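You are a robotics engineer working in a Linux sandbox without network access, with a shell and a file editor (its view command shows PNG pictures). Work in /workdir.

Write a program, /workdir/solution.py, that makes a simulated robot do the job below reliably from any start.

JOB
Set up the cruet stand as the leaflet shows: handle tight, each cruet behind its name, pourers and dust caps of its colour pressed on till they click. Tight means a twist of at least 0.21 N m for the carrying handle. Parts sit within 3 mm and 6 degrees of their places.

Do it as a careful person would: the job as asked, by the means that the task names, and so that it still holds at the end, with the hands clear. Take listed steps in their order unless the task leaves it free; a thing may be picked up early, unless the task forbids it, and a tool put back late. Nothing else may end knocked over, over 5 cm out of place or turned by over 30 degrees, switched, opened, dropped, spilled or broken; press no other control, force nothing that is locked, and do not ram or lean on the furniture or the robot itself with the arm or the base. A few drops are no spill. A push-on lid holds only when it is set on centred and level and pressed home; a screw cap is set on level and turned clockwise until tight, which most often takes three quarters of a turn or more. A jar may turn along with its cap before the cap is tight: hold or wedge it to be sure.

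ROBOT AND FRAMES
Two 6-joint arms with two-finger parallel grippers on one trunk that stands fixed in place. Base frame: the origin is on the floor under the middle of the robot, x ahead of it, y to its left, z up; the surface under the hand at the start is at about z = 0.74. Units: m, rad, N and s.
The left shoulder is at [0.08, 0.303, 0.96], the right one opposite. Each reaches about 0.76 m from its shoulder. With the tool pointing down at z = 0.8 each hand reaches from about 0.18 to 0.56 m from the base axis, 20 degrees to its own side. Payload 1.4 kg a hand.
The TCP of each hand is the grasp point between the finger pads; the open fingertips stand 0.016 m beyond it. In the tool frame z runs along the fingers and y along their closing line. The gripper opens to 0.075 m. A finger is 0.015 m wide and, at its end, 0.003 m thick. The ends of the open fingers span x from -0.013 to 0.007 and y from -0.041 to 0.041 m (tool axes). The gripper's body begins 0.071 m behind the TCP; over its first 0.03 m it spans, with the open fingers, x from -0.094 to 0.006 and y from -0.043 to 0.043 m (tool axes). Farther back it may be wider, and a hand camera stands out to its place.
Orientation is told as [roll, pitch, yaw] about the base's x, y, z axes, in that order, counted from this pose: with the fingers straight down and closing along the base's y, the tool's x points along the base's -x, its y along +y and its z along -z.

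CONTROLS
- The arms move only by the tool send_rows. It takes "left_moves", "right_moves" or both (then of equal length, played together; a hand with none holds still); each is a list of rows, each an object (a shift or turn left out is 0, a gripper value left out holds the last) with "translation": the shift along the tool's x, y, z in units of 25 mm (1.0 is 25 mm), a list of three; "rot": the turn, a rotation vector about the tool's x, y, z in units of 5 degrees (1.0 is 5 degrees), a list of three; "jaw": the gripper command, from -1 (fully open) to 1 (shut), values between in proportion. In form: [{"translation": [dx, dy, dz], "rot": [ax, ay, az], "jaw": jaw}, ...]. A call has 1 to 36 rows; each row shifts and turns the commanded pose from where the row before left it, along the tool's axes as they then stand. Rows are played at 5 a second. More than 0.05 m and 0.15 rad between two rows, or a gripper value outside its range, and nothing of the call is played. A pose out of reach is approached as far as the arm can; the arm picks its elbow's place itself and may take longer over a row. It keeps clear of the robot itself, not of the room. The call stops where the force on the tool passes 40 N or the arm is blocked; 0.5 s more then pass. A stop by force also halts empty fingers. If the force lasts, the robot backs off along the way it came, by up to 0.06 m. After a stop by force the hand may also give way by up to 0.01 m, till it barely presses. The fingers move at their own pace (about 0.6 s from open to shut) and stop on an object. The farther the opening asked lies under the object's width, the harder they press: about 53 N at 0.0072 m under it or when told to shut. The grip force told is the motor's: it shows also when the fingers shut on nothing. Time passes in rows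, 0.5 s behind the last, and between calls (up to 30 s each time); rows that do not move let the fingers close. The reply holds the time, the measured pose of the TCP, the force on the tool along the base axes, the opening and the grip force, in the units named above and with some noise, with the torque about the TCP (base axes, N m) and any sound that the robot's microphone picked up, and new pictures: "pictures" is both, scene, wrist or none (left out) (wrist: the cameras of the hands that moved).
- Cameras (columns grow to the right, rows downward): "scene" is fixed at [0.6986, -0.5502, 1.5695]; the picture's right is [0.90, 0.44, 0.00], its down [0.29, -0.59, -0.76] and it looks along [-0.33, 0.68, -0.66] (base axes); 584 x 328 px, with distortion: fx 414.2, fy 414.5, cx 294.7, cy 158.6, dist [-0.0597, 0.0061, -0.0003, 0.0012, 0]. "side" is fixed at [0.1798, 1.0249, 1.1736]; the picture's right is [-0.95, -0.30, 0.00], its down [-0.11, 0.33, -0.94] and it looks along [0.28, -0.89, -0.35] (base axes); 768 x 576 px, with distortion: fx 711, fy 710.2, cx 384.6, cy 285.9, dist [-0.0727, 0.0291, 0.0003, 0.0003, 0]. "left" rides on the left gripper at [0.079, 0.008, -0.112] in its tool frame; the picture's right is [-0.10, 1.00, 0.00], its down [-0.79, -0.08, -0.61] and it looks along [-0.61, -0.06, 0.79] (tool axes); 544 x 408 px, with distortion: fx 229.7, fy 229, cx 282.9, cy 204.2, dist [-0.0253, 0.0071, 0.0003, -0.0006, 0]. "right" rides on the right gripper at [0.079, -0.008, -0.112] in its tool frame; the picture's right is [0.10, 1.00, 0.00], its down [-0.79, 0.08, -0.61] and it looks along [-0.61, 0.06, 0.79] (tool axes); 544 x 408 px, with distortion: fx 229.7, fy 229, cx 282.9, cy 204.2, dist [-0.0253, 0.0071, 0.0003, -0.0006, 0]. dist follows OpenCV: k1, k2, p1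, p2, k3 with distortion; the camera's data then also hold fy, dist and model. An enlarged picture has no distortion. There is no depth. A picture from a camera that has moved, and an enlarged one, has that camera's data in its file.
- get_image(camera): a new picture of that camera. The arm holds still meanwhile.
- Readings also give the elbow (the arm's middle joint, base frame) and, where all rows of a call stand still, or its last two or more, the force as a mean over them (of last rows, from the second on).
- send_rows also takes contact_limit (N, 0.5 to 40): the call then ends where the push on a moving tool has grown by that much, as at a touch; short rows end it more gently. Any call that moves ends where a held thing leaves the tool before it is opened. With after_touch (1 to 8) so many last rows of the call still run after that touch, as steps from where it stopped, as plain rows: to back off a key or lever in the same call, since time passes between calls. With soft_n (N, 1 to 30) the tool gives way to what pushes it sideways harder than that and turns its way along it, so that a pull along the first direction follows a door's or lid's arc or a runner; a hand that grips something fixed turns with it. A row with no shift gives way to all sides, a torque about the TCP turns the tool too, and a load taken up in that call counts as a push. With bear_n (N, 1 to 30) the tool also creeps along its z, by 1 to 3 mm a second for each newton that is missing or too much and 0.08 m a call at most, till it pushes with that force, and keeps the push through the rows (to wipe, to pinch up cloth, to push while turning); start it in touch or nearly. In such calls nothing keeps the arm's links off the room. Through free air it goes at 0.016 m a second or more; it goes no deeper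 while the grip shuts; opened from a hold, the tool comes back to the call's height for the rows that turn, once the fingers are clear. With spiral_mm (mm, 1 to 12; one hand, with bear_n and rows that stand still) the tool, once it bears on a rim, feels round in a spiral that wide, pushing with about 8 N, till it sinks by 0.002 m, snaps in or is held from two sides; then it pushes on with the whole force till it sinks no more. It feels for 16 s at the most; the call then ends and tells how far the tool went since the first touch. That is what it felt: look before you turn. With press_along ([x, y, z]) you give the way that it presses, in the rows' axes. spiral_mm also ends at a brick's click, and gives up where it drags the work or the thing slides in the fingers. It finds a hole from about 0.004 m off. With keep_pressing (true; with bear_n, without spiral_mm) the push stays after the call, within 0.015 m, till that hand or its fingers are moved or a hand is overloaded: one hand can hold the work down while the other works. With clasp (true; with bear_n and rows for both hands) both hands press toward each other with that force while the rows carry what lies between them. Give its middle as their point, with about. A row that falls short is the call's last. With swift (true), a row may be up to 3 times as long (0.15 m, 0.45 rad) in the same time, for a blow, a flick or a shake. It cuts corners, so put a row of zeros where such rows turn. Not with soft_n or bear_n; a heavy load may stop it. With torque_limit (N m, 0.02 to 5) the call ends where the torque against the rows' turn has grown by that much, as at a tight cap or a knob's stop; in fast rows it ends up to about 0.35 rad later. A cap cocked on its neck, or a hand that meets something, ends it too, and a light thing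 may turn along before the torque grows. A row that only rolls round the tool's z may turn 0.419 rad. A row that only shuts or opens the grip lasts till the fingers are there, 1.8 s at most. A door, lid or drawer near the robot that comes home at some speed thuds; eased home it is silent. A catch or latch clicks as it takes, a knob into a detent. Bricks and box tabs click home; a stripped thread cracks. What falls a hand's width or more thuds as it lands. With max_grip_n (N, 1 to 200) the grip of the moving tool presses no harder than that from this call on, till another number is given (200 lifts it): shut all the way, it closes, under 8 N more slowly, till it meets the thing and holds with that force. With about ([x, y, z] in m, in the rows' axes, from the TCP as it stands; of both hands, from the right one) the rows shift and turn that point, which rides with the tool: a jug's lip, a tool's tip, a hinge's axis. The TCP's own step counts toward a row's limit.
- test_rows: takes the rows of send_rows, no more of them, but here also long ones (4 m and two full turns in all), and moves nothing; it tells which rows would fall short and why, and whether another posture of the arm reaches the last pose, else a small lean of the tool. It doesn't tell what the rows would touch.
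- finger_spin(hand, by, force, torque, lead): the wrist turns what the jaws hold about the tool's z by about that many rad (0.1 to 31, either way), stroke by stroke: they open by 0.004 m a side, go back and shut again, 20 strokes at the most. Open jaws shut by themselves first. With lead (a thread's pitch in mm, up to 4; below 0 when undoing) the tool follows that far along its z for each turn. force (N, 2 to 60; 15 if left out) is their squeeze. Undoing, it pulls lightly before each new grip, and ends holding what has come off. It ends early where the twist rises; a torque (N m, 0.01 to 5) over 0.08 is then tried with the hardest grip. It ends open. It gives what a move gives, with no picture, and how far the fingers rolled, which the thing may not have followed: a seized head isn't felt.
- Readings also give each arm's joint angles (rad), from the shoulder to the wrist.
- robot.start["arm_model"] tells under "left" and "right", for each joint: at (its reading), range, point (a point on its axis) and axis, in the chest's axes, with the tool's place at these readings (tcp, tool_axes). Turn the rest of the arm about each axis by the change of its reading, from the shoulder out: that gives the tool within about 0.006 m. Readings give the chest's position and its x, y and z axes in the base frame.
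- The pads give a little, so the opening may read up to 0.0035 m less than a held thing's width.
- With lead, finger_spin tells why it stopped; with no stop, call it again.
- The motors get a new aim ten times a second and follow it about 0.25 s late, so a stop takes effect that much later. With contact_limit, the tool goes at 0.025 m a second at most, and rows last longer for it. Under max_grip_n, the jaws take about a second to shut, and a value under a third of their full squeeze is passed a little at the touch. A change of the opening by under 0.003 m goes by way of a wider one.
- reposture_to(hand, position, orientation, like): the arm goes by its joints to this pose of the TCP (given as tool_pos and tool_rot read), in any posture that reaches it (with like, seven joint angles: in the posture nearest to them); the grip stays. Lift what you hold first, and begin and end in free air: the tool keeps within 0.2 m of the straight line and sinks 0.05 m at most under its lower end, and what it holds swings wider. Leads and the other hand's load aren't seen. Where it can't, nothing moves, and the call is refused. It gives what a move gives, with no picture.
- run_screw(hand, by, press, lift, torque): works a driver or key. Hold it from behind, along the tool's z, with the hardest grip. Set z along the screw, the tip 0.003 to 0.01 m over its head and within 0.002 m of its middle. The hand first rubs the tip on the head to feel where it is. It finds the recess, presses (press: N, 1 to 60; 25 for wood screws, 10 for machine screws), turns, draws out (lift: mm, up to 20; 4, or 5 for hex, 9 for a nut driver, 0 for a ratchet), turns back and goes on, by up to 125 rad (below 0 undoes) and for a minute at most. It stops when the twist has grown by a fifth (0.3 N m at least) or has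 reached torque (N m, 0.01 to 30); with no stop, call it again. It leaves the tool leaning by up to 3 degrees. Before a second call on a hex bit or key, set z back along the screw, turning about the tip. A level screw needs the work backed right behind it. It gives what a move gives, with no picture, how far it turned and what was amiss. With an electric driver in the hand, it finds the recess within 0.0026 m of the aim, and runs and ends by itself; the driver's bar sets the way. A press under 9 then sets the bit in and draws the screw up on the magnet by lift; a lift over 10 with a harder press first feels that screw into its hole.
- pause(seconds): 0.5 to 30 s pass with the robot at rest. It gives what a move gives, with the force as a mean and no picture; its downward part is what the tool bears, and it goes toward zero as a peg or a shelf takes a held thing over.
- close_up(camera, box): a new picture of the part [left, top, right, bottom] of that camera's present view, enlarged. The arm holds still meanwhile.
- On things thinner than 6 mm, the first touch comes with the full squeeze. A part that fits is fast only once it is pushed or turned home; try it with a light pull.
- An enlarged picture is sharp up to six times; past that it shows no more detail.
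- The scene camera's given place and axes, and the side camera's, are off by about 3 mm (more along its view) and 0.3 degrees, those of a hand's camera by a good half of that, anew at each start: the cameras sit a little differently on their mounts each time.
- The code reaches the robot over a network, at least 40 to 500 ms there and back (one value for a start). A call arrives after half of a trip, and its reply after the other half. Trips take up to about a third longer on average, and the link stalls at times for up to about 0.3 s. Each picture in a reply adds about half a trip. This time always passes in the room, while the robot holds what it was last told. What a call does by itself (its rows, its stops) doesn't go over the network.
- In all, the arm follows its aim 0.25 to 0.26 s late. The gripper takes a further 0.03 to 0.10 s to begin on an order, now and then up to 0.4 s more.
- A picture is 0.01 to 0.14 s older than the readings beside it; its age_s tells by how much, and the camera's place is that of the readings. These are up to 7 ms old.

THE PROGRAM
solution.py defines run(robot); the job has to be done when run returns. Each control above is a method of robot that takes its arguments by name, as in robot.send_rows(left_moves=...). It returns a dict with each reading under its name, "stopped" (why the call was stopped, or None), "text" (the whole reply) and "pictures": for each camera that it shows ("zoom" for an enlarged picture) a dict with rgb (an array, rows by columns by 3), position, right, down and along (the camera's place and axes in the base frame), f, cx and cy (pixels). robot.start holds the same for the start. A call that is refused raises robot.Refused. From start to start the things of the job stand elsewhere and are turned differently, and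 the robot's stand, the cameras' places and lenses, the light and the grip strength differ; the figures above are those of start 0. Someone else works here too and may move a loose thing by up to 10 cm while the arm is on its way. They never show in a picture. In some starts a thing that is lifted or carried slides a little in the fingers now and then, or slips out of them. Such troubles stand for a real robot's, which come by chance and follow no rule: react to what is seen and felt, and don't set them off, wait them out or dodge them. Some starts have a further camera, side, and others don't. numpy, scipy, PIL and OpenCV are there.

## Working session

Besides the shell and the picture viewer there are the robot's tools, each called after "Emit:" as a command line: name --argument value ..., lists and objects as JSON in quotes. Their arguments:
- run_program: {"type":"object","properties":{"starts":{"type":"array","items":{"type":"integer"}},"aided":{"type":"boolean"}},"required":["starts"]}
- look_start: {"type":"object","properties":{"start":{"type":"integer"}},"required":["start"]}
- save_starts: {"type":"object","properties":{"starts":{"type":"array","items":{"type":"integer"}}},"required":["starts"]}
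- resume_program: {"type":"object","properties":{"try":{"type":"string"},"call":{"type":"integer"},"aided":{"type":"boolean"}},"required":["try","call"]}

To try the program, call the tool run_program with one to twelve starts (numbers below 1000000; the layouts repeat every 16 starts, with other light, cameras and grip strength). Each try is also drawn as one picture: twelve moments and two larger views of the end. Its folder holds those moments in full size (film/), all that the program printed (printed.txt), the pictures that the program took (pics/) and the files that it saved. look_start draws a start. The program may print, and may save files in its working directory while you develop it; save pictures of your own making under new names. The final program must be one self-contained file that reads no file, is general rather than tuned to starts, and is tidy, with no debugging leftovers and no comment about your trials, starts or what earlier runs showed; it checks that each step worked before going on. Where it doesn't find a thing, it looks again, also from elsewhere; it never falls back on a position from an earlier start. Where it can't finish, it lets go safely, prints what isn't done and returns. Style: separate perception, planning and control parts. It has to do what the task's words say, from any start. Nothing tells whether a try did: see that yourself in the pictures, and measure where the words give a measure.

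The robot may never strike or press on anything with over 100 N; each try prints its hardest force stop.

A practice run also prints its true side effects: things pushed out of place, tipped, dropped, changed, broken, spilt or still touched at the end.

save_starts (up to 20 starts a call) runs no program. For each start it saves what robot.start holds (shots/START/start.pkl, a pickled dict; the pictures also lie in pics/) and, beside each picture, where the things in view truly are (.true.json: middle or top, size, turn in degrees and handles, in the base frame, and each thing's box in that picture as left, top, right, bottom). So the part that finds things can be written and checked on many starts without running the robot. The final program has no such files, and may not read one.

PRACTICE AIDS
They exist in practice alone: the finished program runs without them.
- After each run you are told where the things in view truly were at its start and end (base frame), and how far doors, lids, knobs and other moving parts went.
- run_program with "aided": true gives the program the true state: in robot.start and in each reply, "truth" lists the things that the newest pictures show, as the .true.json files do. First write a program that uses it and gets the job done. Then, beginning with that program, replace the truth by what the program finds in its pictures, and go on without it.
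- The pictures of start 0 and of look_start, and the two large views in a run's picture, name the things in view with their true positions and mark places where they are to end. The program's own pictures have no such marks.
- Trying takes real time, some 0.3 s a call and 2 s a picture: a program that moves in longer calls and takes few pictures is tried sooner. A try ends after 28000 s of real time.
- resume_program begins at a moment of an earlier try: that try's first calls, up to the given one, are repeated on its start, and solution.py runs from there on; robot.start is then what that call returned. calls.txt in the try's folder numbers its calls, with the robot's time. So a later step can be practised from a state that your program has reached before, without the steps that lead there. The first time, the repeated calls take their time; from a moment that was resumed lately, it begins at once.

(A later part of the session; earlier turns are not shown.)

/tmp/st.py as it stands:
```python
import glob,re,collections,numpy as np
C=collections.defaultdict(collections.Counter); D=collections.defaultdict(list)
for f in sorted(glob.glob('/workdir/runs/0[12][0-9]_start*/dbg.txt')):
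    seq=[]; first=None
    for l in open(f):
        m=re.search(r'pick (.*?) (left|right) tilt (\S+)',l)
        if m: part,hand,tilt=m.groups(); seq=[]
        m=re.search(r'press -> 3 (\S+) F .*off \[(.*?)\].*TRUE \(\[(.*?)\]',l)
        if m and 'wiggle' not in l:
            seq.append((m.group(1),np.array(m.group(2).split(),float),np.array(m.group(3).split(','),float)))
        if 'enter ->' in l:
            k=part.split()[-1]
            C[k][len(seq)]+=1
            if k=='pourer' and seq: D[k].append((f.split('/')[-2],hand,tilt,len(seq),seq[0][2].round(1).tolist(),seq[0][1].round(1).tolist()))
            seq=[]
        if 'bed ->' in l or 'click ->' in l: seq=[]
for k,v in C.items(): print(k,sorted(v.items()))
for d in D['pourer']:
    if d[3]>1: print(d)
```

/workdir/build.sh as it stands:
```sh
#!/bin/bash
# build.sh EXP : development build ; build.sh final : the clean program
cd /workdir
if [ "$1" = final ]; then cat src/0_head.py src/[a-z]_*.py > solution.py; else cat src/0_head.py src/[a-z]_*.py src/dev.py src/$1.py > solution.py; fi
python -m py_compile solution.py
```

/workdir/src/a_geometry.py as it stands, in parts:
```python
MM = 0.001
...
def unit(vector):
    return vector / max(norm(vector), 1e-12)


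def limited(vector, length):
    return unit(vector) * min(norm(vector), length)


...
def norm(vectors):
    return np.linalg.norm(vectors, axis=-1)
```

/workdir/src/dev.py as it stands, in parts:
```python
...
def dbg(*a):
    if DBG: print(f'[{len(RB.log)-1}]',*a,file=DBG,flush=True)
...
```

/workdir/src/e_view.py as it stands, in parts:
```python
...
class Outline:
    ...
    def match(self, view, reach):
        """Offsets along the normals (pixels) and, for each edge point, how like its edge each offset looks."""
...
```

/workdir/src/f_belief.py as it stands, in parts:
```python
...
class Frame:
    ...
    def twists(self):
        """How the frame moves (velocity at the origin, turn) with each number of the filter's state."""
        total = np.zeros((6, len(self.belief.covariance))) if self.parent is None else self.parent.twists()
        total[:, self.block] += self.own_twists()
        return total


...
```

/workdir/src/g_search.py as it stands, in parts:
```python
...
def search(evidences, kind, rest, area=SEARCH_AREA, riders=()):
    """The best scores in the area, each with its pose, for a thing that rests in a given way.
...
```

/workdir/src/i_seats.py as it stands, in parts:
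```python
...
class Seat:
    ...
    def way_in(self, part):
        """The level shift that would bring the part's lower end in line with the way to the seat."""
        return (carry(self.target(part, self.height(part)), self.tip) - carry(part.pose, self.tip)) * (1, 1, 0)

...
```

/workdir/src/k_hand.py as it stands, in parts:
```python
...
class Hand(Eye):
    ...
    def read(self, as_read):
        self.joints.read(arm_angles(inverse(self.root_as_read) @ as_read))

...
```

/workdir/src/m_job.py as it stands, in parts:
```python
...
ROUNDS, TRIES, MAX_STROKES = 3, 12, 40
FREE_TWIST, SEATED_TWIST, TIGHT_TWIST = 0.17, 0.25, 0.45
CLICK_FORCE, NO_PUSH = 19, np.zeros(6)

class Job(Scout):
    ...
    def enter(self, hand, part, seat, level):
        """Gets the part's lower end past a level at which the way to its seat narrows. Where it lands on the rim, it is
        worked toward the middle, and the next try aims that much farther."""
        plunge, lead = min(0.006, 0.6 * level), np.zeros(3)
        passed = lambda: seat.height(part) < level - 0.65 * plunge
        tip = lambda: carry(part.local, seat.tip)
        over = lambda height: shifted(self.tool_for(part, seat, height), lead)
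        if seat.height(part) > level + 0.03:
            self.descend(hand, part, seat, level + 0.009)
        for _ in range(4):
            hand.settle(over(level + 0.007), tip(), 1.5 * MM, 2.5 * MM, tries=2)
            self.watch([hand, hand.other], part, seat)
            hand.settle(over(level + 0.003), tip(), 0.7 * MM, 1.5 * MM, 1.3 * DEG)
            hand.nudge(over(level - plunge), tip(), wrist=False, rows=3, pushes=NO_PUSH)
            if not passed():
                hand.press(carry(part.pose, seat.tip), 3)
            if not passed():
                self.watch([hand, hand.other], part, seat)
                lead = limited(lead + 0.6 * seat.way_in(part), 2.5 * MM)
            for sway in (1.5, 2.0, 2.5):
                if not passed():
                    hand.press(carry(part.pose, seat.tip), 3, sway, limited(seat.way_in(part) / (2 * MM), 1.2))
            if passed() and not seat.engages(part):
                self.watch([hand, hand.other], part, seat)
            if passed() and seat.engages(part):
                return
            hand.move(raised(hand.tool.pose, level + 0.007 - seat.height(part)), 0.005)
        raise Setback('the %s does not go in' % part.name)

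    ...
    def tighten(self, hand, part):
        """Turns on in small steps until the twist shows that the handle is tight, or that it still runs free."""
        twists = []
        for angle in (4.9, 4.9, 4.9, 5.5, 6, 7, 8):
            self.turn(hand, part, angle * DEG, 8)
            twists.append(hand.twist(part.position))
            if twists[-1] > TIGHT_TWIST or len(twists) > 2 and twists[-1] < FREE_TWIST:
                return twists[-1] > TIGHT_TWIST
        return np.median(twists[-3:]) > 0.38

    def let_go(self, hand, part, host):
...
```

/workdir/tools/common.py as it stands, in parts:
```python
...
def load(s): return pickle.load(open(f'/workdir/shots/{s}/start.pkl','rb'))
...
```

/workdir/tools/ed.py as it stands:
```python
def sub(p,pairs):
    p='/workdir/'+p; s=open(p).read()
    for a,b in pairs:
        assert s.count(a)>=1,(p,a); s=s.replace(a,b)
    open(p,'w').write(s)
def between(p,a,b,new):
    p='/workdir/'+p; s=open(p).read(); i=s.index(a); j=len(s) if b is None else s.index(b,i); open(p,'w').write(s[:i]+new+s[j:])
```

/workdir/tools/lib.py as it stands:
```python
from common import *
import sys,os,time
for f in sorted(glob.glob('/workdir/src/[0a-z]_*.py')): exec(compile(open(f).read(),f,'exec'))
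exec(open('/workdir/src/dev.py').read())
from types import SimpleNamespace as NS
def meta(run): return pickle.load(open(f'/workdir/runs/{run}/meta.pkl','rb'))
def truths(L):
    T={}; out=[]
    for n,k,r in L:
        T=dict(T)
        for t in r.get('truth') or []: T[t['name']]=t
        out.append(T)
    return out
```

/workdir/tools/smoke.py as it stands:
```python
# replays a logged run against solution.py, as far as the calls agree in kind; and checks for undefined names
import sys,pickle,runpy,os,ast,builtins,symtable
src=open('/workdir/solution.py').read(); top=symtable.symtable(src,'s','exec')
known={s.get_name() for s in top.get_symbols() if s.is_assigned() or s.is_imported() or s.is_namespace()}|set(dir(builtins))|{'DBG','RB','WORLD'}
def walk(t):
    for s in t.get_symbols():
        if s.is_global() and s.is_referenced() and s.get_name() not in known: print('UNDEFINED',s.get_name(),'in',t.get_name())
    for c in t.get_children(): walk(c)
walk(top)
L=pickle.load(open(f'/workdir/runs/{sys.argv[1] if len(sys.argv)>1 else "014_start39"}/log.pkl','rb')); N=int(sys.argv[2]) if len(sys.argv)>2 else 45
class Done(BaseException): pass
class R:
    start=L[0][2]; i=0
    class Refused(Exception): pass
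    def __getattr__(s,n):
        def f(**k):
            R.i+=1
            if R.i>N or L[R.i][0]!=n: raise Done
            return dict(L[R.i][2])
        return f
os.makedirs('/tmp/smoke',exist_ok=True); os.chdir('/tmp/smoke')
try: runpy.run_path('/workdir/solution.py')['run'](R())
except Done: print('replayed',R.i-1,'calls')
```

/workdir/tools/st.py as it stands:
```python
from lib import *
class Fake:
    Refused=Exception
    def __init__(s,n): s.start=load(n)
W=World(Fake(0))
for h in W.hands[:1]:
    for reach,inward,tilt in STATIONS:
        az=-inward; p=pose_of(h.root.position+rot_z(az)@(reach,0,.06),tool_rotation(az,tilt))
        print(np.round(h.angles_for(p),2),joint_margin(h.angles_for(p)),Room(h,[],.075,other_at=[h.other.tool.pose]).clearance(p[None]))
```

```bash
cd /workdir && sed -i 's/0\[12\]\[0-9\]_start/026_start/' /tmp/st.py && python /tmp/st.py; grep -h "SETBACK" runs/026*/dbg.txt | cut -c1-120; grep -n "turn ->" runs/026_start92/dbg.txt | cut -c1-220
```

```text
guard [(0, 2), (1, 2), (2, 2)]
handle [(0, 2), (1, 1), (2, 2), (3, 1)]
cruet [(0, 14), (1, 7), (2, 3)]
pourer [(0, 4), (1, 2), (2, 1), (3, 2), (4, 3)]
cap [(0, 4), (1, 7), (2, 1)]
('026_start44', 'left', '0.75', 4, [3.0, -2.8, 16.0], [2.4, 1.3, 14.9])
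('026_start44', 'right', '0.75', 4, [4.1, 3.5, 16.0], [1.9, 2.4, 14.6])
('026_start546', 'left', '0.60', 3, [4.4, -2.3, 16.0], [1.2, 3.5, 15.2])
('026_start546', 'right', '0.30', 4, [3.1, 2.5, 16.0], [1.4, 0.9, 16.0])
('026_start94', 'right', '0.60', 3, [-1.5, -1.0, 16.0], [-4.2, 1.4, 15.8])
('026_start94', 'left', '0.75', 2, [4.4, -0.1, 16.0], [0.7, 4.2, 14.8])
[173] SETBACK stopped in row 15 (left hand): the torque grew by the amount asked; the commanded pose is now the measured
[196] SETBACK stopped in row 7 (left hand): the torque grew by the amount asked; the commanded pose is now the measured 
[207] SETBACK stopped in row 6 (right hand): the torque grew by the amount asked; the commanded pose is now the measured
[428] SETBACK the green cap is not where it was
[177] SETBACK stopped in row 7 (left hand): the torque grew by the amount asked; the commanded pose is now the measured 
[202] SETBACK stopped in row 10 (left hand): the torque grew by the amount asked; the commanded pose is now the measured
[221] SETBACK stopped in row 13 (left hand): the torque grew by the amount asked; the commanded pose is now the measured
63:[112] turn -> 130 stop False twist 0.08 F [-7.   1.3  3.2] h 5.0 [([0.527, 0.108, 0.886], -137.0), ([0.518, 0.106, 0.787], -78.0)]
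66:[122] turn -> 130 stop False twist 0.13 F [-7.   1.7  1.4] h 5.0 [([0.527, 0.107, 0.886], 93.0), ([0.518, 0.106, 0.787], -78.0)]
67:[128] turn -> 130 stop False twist 0.14 F [-6.7  1.4  2.6] h 5.0 [([0.527, 0.107, 0.886], -37.0), ([0.518, 0.106, 0.787], -78.0)]
70:[136] turn -> 130 stop False twist 0.14 F [-6.7  0.4  2.2] h 4.3 [([0.527, 0.107, 0.885], -166.0), ([0.518, 0.106, 0.787], -78.0)]
71:[142] turn -> 130 stop False twist 0.11 F [-5.9 -0.1  2. ] h 4.3 [([0.527, 0.107, 0.885], 65.0), ([0.518, 0.106, 0.787], -78.0)]
74:[152] turn -> 130 stop False twist 0.11 F [-3.7 -0.3  3. ] h 3.4 [([0.527, 0.107, 0.884], -64.0), ([0.518, 0.106, 0.787], -78.0)]
75:[160] turn -> 130 stop False twist 0.03 F [-6.   1.2  2.8] h 3.4 [([0.527, 0.107, 0.884], 167.0), ([0.518, 0.106, 0.787], -78.0)]
78:[170] turn -> 130 stop False twist 0.07 F [-4.3  0.   2.2] h 2.5 [([0.527, 0.107, 0.883], 38.0), ([0.518, 0.106, 0.787], -78.0)]
79:[176] turn -> 130 stop False twist 0.07 F [-2.9  0.5  2.8] h 2.5 [([0.527, 0.107, 0.883], -90.0), ([0.518, 0.106, 0.787], -78.0)]
82:[184] turn -> 130 stop False twist -0.01 F [-3.4  0.   3.8] h 1.7 [([0.527, 0.107, 0.882], 142.0), ([0.518, 0.106, 0.787], -78.0)]
83:[192] turn -> 130 stop False twist 0.13 F [-5.4  0.2  1.6] h 1.7 [([0.527, 0.107, 0.882], 13.0), ([0.518, 0.106, 0.787], -78.0)]
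87:[202] turn -> 130 stop True twist -0.08 F [-0.6  1.2 -0.6] h 0.8 [([0.525, 0.106, 0.882], -29.0), ([0.517, 0.104, 0.787], -79.0)]
88:[203] turn -> 5 stop False twist 0.23 F [ 3.2 -0.9  4.6] h 0.8 [([0.523, 0.104, 0.882], -32.0), ([0.514, 0.103, 0.787], -81.0)]
89:[204] turn -> 5 stop False twist 0.43 F [ 1.9 -2.9  5.9] h 0.8 [([0.52, 0.104, 0.882], -35.0), ([0.511, 0.103, 0.787], -83.0)]
90:[205] turn -> 5 stop False twist 0.45 F [ 3.6 -3.5  5.4] h 0.8 [([0.516, 0.103, 0.882], -39.0), ([0.507, 0.102, 0.787], -86.0)]
91:[206] turn -> 6 stop False twist 0.50 F [ 1.9 -4.8  6.4] h 0.8 [([0.51, 0.101, 0.882], -43.0), ([0.501, 0.101, 0.787], -90.0)]
```

```bash
cd /workdir && for s in 546 92 94 44 102 6; do echo $s; grep -h "press -> 3 [12]" -B1 runs/026_start$s/dbg.txt | grep -v "   fit" | grep -v '^--' | sed 's/F \[.*\]  //; s/turn.*fast False//' | cut -c1-150; done
```

```text
546
[55] press -> 3 1.5 guard off [ 1.7 -0.5 14.7]  TRUE ([0.9, -2.0, 14.0], 1, 90.0)
[100] press -> 3 1.5 handle off [ 5.2 -1.8  6.8]  TRUE ([0.9, 0.2, 6.0], 1, 5.0)
[250] press -> 3 1.5 green cruet off [-3.  -1.2 57.4]  TRUE ([2.1, 1.2, 55.8], 2, -126.0)
[361] press -> 3 1.5 green pourer off [-0.4 -0.8 13.3]  TRUE ([1.2, -1.0, 13.0], 2, -123.0)
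[362] press -> 3 2.0 green pourer off [-3.7 -3.2  9.5]  TRUE ([-0.8, 1.0, 8.0], 3, -122.0)
[403] press -> 3 1.5 red pourer off [ 2.8  1.  16.1]  TRUE ([4.2, 3.5, 16.0], 2, -5.0)
[404] press -> 3 2.0 red pourer off [-3.4  3.1 16.5]  TRUE ([-3.8, 8.5, 16.0], 2, -5.0)
[405] press -> 3 2.5 red pourer off [ 3.9  9.6 16.7]  TRUE ([9.2, 10.5, 16.0], 0, -5.0)
[471] press -> 3 1.5 green cap off [-0.9  1.2  7.6]  TRUE ([0.0, -0.1, 8.0], 2, -58.0)
92
94
[392] press -> 3 1.5 green pourer off [-0.2 -0.3 16.2]  TRUE ([3.6, 1.9, 16.0], 1, -70.0)
[393] press -> 3 2.0 green pourer off [-4.4  1.6 10.5]  TRUE ([-0.4, -1.1, 10.0], 2, -70.0)
[437] press -> 3 1.5 red pourer off [-2.3 -1.   1.6]  TRUE ([-0.8, 1.2, 2.0], 0, -147.0)
44
[104] press -> 3 1.5 handle off [ 0.  -1.9  5.6]  TRUE ([-0.9, 0.1, 5.0], 0, 4.0)
[295] press -> 3 1.5 red cruet off [ 2.3 -3.9 56. ]  TRUE ([-1.7, -0.9, 53.8], 0, 101.0)
[345] press -> 3 1.5 green pourer off [ 2.  -0.8 15.2]  TRUE ([1.9, -2.8, 16.0], 1, -146.0)
[346] press -> 3 2.0 green pourer off [-0.4  1.5 15.4]  TRUE ([3.9, 1.2, 16.0], 1, -145.0)
[347] press -> 3 2.5 green pourer off [-0.6  3.2 15.5]  TRUE ([5.9, -0.8, 16.0], 1, -145.0)
[395] press -> 3 1.5 red pourer off [ 0.5  1.6 15.8]  TRUE ([2.7, 3.3, 16.0], 0, -49.0)
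[396] press -> 3 2.0 red pourer off [ 1.   1.7 15.8]  TRUE ([4.7, 1.3, 16.0], 1, -49.0)
[397] press -> 3 2.5 red pourer off [-0.1  1.1 15.6]  TRUE ([1.7, 3.3, 16.0], 1, -48.0)
102
[92] press -> 3 1.5 handle off [ 1.4 -0.9  9. ]  TRUE ([0.9, -1.0, 8.0], 2, 19.0)
[93] press -> 3 2.0 handle off [ 1.7 -2.2  6.6]  TRUE ([1.9, -1.0, 6.0], 2, 19.0)
6
[54] press -> 3 1.5 guard off [-0.6  0.3 18.1]  TRUE ([0.9, 1.0, 17.0], 2, -84.0)
```

```bash
cd /workdir && cat > /tmp/tt.py <<'E'
import glob,re
for f in sorted(glob.glob('/workdir/runs/0[12][0-9]_start*/dbg.txt'))[-62:]:
    seq=[];y=[];stop=[]
    for l in open(f):
        m=re.search(r'turn -> (\d+) stop (\w+) twist (\S+) .*\], (\S+)\), \(.*\], (\S+)\)\]',l)
        if m:
            if not y: y0=float(m.group(5))
            y.append(1)
            if int(m.group(1))<10: seq.append(f"{m.group(3)}({float(m.group(5))-y0:.0f})")
            elif m.group(2)=='True': seq.append('|')
    print(f.split('/')[-2][:3],f.split('/')[-2][9:],' '.join(seq)[-130:])
E
python /tmp/tt.py
```

```text
015 53 
015 54 
015 55 
015 56 
015 57 
015 58 
015 63 
016 48 | 0.55(-1)
016 49 | 0.22(0) 0.36(-2) 0.42(-4) 0.45(-5)
016 50 | 0.38(0) 0.35(0) 0.53(0)
016 51 
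016 52 | 0.40(0) 0.35(0) 0.54(0)
016 53 | 0.31(0) 0.38(0) 0.32(0) 0.59(0)
016 54 
016 55 | 0.11(0) 0.06(0) 0.11(0) | 0.39(0) 0.38(0) 0.43(0) 0.48(0)
016 56 | 0.28(0) 0.44(0) 0.50(0)
016 57 | 0.45(0)
016 58 | 0.41(0) 0.44(0) 0.48(0)
016 63 | 0.31(0) 0.43(0) 0.55(0)
017 51 
017 54 | 0.58(2)
017 56 | 0.42(0) 0.41(0) 0.61(0)
017 58 | 0.53(1)
019 67 | 0.39(0) 0.40(0) 0.55(0)
019 76 | 0.32(0) 0.40(0) 0.44(0) 0.48(0)
019 77 | 0.53(-1)
019 78 | 0.05(0) 0.08(0) 0.05(0) | 0.10(0) 0.09(0) 0.06(0) | 0.25(0) 0.32(0) 0.39(0) 0.37(0) 0.50(0)
019 79 | 0.10(0) 0.10(0) 0.07(0) | 0.04(0) 0.07(0) 0.06(0) | 0.05(0) 0.06(0) 0.13(0) | 0.07(0) 0.05(0) 0.11(0) | 0.49(0)
019 80 | 0.04(0) 0.08(0) 0.11(0) | 0.10(0) 0.05(0) 0.08(0) | 0.32(0) 0.60(0)
019 83 | 0.33(0) 0.38(0) 0.44(0) 0.74(0)
019 85 | 0.29(0) 0.34(0) 0.45(0) 0.52(0)
020 86 | 0.36(1) 0.56(1)
020 87 | 0.11(0) 0.06(0) 0.08(0) | 0.36(0) 0.36(0) 0.54(0)
020 88 | 0.19(0) 0.24(0) 0.21(0) 0.12(0) | 0.22(1) 0.29(1) 0.22(1) 0.19(1) 0.15(1) | 0.41(14) 0.30(14) 0.47(14)
020 89 | 0.58(0)
020 90 | 0.31(0) 0.55(0)
021 102 | 0.46(0)
021 91 | 0.38(0) 0.42(0) 0.46(0)
021 92 | 0.50(0)
021 93 | 0.44(-3) 0.51(-3)
021 94 | 0.10(0) 0.07(0) 0.07(0) | 0.21(0) 0.45(0)
021 95 | 0.43(0) 0.46(0)
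021 96 | 0.43(1) 0.48(1)
021 99 | 0.07(0) 0.06(0) 0.12(0) | 0.10(1) 0.19(1) 0.23(1) 0.37(1) 0.48(1)
025 504 | 0.47(0)
025 506 | 0.26(0) 0.23(0) 0.31(0) 0.39(0) 0.53(0)
025 513 | 0.08(0) 0.10(0) 0.12(0) | 0.34(1) 0.43(1) 0.43(1) 0.49(1)
025 516 | 0.32(0) 0.27(0) 0.42(0) 0.43(0) 0.50(0)
025 524 | 0.39(0) 0.44(0) 0.48(0)
025 528 | 0.38(0) 0.41(0) 0.51(0)
025 539 | 0.33(0) 0.44(0) 0.48(0)
025 545 | 0.44(0) 0.36(0) 0.45(0) 0.51(0)
025 546 | 0.60(0)
025 550 | 0.69(-1)
025 91 | 0.24(-1) 0.29(-1) 0.33(-1) 0.46(-1)
025 92 | 0.42(-1) 0.44(-2) 0.55(-3)
026 102 | 0.47(0)
026 44 | 0.40(0) 0.69(0)
026 546 | 0.23(0) 0.26(0) 0.31(0) 0.51(0)
026 6 | 0.47(0)
026 92 | 0.23(-3) 0.43(-5) 0.45(-8) 0.50(-12)
026 94 | 0.30(0) 0.38(0) 0.67(0)
```

```bash
cd /workdir && grep "turn ->\|SETBACK" runs/020_start88/dbg.txt | cut -c1-170 | tail -24 | head -22
```

```text
[298] turn -> 5 stop False twist 0.22 F [3.9 4.2 6.3] h -1.3 [([0.299, 0.047, 0.885], 20.0), ([0.294, 0.046, 0.789], -81.0)]
[299] turn -> 5 stop False twist 0.29 F [4.9 4.5 4.6] h -1.3 [([0.299, 0.047, 0.885], 15.0), ([0.294, 0.046, 0.789], -81.0)]
[300] turn -> 5 stop False twist 0.22 F [4.5 5.2 5. ] h -1.3 [([0.298, 0.047, 0.885], 11.0), ([0.293, 0.046, 0.789], -81.0)]
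[301] turn -> 6 stop False twist 0.19 F [4.1 3.4 7.9] h -1.3 [([0.297, 0.047, 0.885], 6.0), ([0.293, 0.046, 0.789], -81.0)]
[302] turn -> 6 stop False twist 0.15 F [3.9 2.8 5.7] h -1.3 [([0.295, 0.047, 0.886], 0.0), ([0.292, 0.046, 0.79], -81.0)]
[310] turn -> 50 stop False twist 0.23 F [ 5.2  2.  -0.7] h -1.2 [([0.294, 0.046, 0.886], -45.0), ([0.292, 0.046, 0.79], -81.0)]
[315] turn -> 50 stop False twist 0.26 F [6.5 4.1 0.3] h -1.2 [([0.294, 0.046, 0.886], -91.0), ([0.292, 0.046, 0.79], -80.0)]
[323] turn -> 50 stop False twist 0.15 F [4.8 4.1 0.1] h -0.8 [([0.28, 0.051, 0.883], -136.0), ([0.274, 0.049, 0.788], -69.0)]
[331] SETBACK stopped in row 9 (right hand): the torque grew by the amount asked; the commanded pose is now the measured one
[331] turn -> 50 stop True twist 0.03 F [-0.3  0.4  0.4] h -0.8 [([0.284, 0.053, 0.882], -173.0), ([0.276, 0.049, 0.787], -68.0)]
[332] turn -> 5 stop False twist 0.41 F [3.6 3.9 3.6] h -0.8 [([0.284, 0.052, 0.882], -177.0), ([0.276, 0.049, 0.787], -68.0)]
[333] turn -> 5 stop False twist 0.30 F [4.3 6.4 1.8] h -0.8 [([0.284, 0.052, 0.882], 178.0), ([0.276, 0.049, 0.787], -68.0)]
[334] turn -> 5 stop False twist 0.47 F [4.  4.7 6. ] h -0.8 [([0.284, 0.052, 0.882], 174.0), ([0.276, 0.049, 0.787], -68.0)]
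[358] SETBACK the held thing left the tool (deliberate)
[444] SETBACK the held thing left the tool (deliberate)
[459] SETBACK the left arm fell short
[478] SETBACK the fingers did not close on the red cruet
[502] SETBACK the red cruet is not where it was
[654] SETBACK the held thing left the tool (deliberate)
[723] SETBACK there is no room to seat the green cap
[728] SETBACK there is no room to seat the green cap
[733] SETBACK there is no room to seat the green cap
```

```bash
cd /workdir && cat > /tmp/nd.py <<'E'
import glob,re,pickle,numpy as np
for f in sorted(glob.glob('/workdir/runs/026_start*/dbg.txt')):
    log=pickle.load(open(f.replace('dbg.txt','log.pkl'),'rb'))
    a=None
    for l in open(f):
        m=re.search(r'pick (.*?) (left|right) tilt (\S+)',l)
        if m: part,hand,tilt=m.groups()
        i=int(re.match(r'\[(\d+)\]',l).group(1))
        if 'bring_over ->' in l and 'pourer' in l: a=i
        if a and ('press -> 3 0' in l or 'enter ->' in l):
            sh=np.array([0.06,0.3 if hand=='left' else -0.3]); out=[]; prev=None
            for n,k,r in log[a:i+1]:
                if n!='send_rows' or hand+'_moves' not in k:
                    if n=='close_up' and out and out[-1]!='W': out.append('W')
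                    continue
                p=np.array(r[hand+'_tool_pos']); u=p[:2]-sh; u/=np.linalg.norm(u); v=np.array([-u[1],u[0]])
                if prev is not None:
                    d=(p-prev)*1000; out.append('(%.1f %.1f %.1f)'%(d[:2]@u,d[:2]@v,d[2]))
                prev=p
            print(f.split('/')[-2][9:],hand,tilt,'OK' if 'enter' in l else re.search(r'TRUE \((\[.*?\])',l).group(1),' '.join(out[-6:])); a=None
    del log
E
python /tmp/nd.py
```

```text
102 left 0.45 OK (-0.4 -0.7 0.1) W (0.9 -1.0 -1.4) (0.6 -0.3 -1.2) (4.0 -0.5 -9.3)
102 right 0.45 [0.2, -1.2, 7.0] (1.4 -1.0 -2.1) (-2.4 -0.3 4.7) (0.4 -1.8 -0.5) (1.6 -0.1 -1.4) (1.0 0.1 -4.8) (-2.6 0.1 -6.2)
44 left 0.75 [3.0, -2.8, 16.0] (-1.4 -0.8 -1.1) W (4.1 -2.7 -4.6) (-0.0 0.4 -0.1)
44 right 0.75 [4.1, 3.5, 16.0] (-0.7 1.2 -3.3) W (-1.0 -0.5 0.2) (3.4 -0.7 -5.2) (0.5 0.1 -0.5)
546 left 0.60 [4.4, -2.3, 16.0] (-1.8 0.1 -2.6) (-0.4 0.0 -2.9) (0.1 -0.0 2.1) (1.5 0.3 2.9) (4.2 -1.2 -4.9) (-0.6 0.3 -0.2)
546 right 0.30 [3.1, 2.5, 16.0] W (-0.5 -2.0 2.9) (1.8 -1.2 -2.2) (-0.5 -0.7 -2.5) (1.7 1.8 -2.3) (-0.4 -0.2 0.0)
6 left 0.45 OK W (-0.7 -0.1 0.0) (2.7 -0.5 1.8) (-3.1 -0.2 -2.6) (1.5 -0.3 0.9) (1.0 0.4 -8.5)
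6 right 0.45 OK (0.2 1.1 4.9) (1.0 0.4 -3.1) (1.0 0.7 3.4) (-1.9 0.4 1.5) (3.2 -0.4 -0.8) (-2.0 0.6 -11.3)
92 left 0.75 OK (0.8 0.3 8.7) W (1.4 1.7 -6.5) (1.7 1.0 -0.9) (-0.7 0.8 1.8) (0.4 -2.4 -9.3)
92 right 0.60 [0.2, -0.7, 7.0] (0.4 1.1 -4.5) (-3.3 1.3 -1.7) (2.8 -1.6 5.9) (-0.6 -1.1 -2.4) (0.8 0.0 -7.3) (-4.5 -0.4 -6.0)
94 right 0.60 [-1.5, -1.0, 16.0] (-0.7 -0.8 -5.1) W (-0.2 -2.4 1.1) (0.6 0.9 2.7) (1.1 1.0 -1.9) (-5.3 -0.7 -2.8)
94 left 0.75 [4.4, -0.1, 16.0] (3.1 1.7 3.0) (-0.0 -0.2 -0.7) (0.0 0.0 0.0) (1.3 0.3 -0.4) (2.2 2.1 -3.2) (0.8 0.0 -0.3)
```

```bash
cd /workdir && cat > /tmp/st2.py <<'E'
import glob,re,collections,numpy as np
D=collections.defaultdict(list)
for f in sorted(glob.glob('/workdir/runs/0[12][0-9]_start*/dbg.txt')):
    seq=[]; base=None
    txt=open(f).read()
    m=re.search(r'find -> base\s+\[(.*?)\]',txt)
    if not m: continue
    base=np.array(m.group(1).split(),float)[:2]
    for l in txt.splitlines():
        m=re.search(r'pick (.*?) (left|right) tilt (\S+)',l)
        if m: part,hand,tilt=m.groups(); seq=[]
        m=re.search(r'press -> 3 (\S+) F .*off \[(.*?)\].*TRUE \(\[(.*?)\]',l)
        if m: seq.append((m.group(1),np.array(m.group(2).split(),float),np.array(m.group(3).split(','),float)))
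        if 'enter ->' in l:
            u=base-np.array([0.06,0.3 if hand=='left' else -0.3]); u/=np.linalg.norm(u)
            for a,b in zip(seq,seq[1:]):
                if a[0]=='0' and b[0]=='1.5': D[part.split()[-1]].append((a[2][:2]@u,a[2][:2]@[-u[1],u[0]]*(1 if hand=='left' else -1),a[2][2]))
            seq=[]
        if 'bed ->' in l or 'click ->' in l: seq=[]
for k,v in D.items():
    v=np.array(v); print(k,len(v),'radial',np.percentile(v[:,0],[10,25,50,75,90]).round(1),'tang',np.percentile(v[:,1],[10,50,90]).round(1),'z',np.percentile(v[:,2],[10,50,90]).round(1))
E
python /tmp/st2.py
```

```text
(no output)
```

```bash
cd /workdir && grep -m3 "base" runs/026_start6/dbg.txt | cut -c1-150; python - <<'E'
s=open('/tmp/st2.py').read()
s=s.replace(r"""m=re.search(r'find -> base\s+\[(.*?)\]',txt)""",r"""m=re.search(r'turn -> .*\(\[(.*?)\], \S+\)\]',txt)""").replace("m.group(1).split(),float)[:2]","m.group(1).split('[')[-1].split(','),float)[:2]")
open('/tmp/st2.py','w').write(s)
E
python /tmp/st2.py
```

```text
[8]    fit left base 0.96 [-4.8  2.1  7. ]
[9]    fit scene base 0.98 [ 2.7  3.9 -0.3]
[10]    fit side base 0.96 [-2.7 -3.   0. ]
handle 43 radial [-0.3  0.9  3.1  4.2  4.8] tang [-1.8 -0.2  2.3] z [ 9. 12. 12.]
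cap 20 radial [-0.6 -0.1  2.3  3.1  3.7] tang [-1.7  0.1  0.9] z [11. 13. 14.]
cruet 35 radial [-0.8  0.1  1.7  3.3  4.3] tang [-1.7  0.1  1.9] z [ 4.6 59.8 64.8]
guard 20 radial [-1.5  0.9  2.2  3.2  3.6] tang [-1.6 -0.   1.4] z [20. 24. 24.]
pourer 60 radial [2.3 3.2 4.  4.5 5.4] tang [-1.1  0.4  1.5] z [16. 16. 16.]
```

```bash
cd /workdir/tools && cat > /tmp/x.py <<'E'
from ed import *
sub('src/m_job.py',[('''        """Gets the part's lower end past a level at which the way to its seat narrows. Where it lands on the rim, it is
        worked toward the middle, and the next try aims that much farther."""
        plunge, lead = min(0.006, 0.6 * level), np.zeros(3)
''','''        """Gets the part's lower end past a level at which the way to its seat narrows. A sinking arm drifts outward,
        so the aim lies a little inward. A part that lands on the rim is worked toward the middle."""
        plunge, lead = min(0.006, 0.6 * level), DRIFT * unit((hand.root.position - seat.mouth) * (1, 1, 0))
'''),
("lead = limited(lead + 0.6 * seat.way_in(part), 2.5 * MM)","lead = limited(lead + 0.6 * seat.way_in(part), 3 * MM)"),
("CLICK_FORCE, NO_PUSH = 19, np.zeros(6)","CLICK_FORCE, NO_PUSH, DRIFT = 19, np.zeros(6), 1.3 * MM"),
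('''            if twists[-1] > TIGHT_TWIST or len(twists) > 2 and twists[-1] < FREE_TWIST:
                return twists[-1] > TIGHT_TWIST
        return np.median(twists[-3:]) > 0.38
''','''            if twists[-1] > TIGHT_TWIST or len(twists) > 2 and min(twists[-3:]) > STEADY_TWIST:
                return True
            if len(twists) > 2 and twists[-1] < FREE_TWIST:
                return False
        return np.median(twists[-3:]) > STEADY_TWIST
'''),
("FREE_TWIST, SEATED_TWIST, TIGHT_TWIST = 0.17, 0.25, 0.45","FREE_TWIST, SEATED_TWIST, STEADY_TWIST, TIGHT_TWIST = 0.17, 0.25, 0.39, 0.45")])
E
PYTHONPATH=. python /tmp/x.py; cd ..; grep -n "def position" src/*.py; ./build.sh full && python tools/smoke.py 2>&1 | tail -5
```

```text
src/f_belief.py:32:    def position(self):
replayed 46 calls
```

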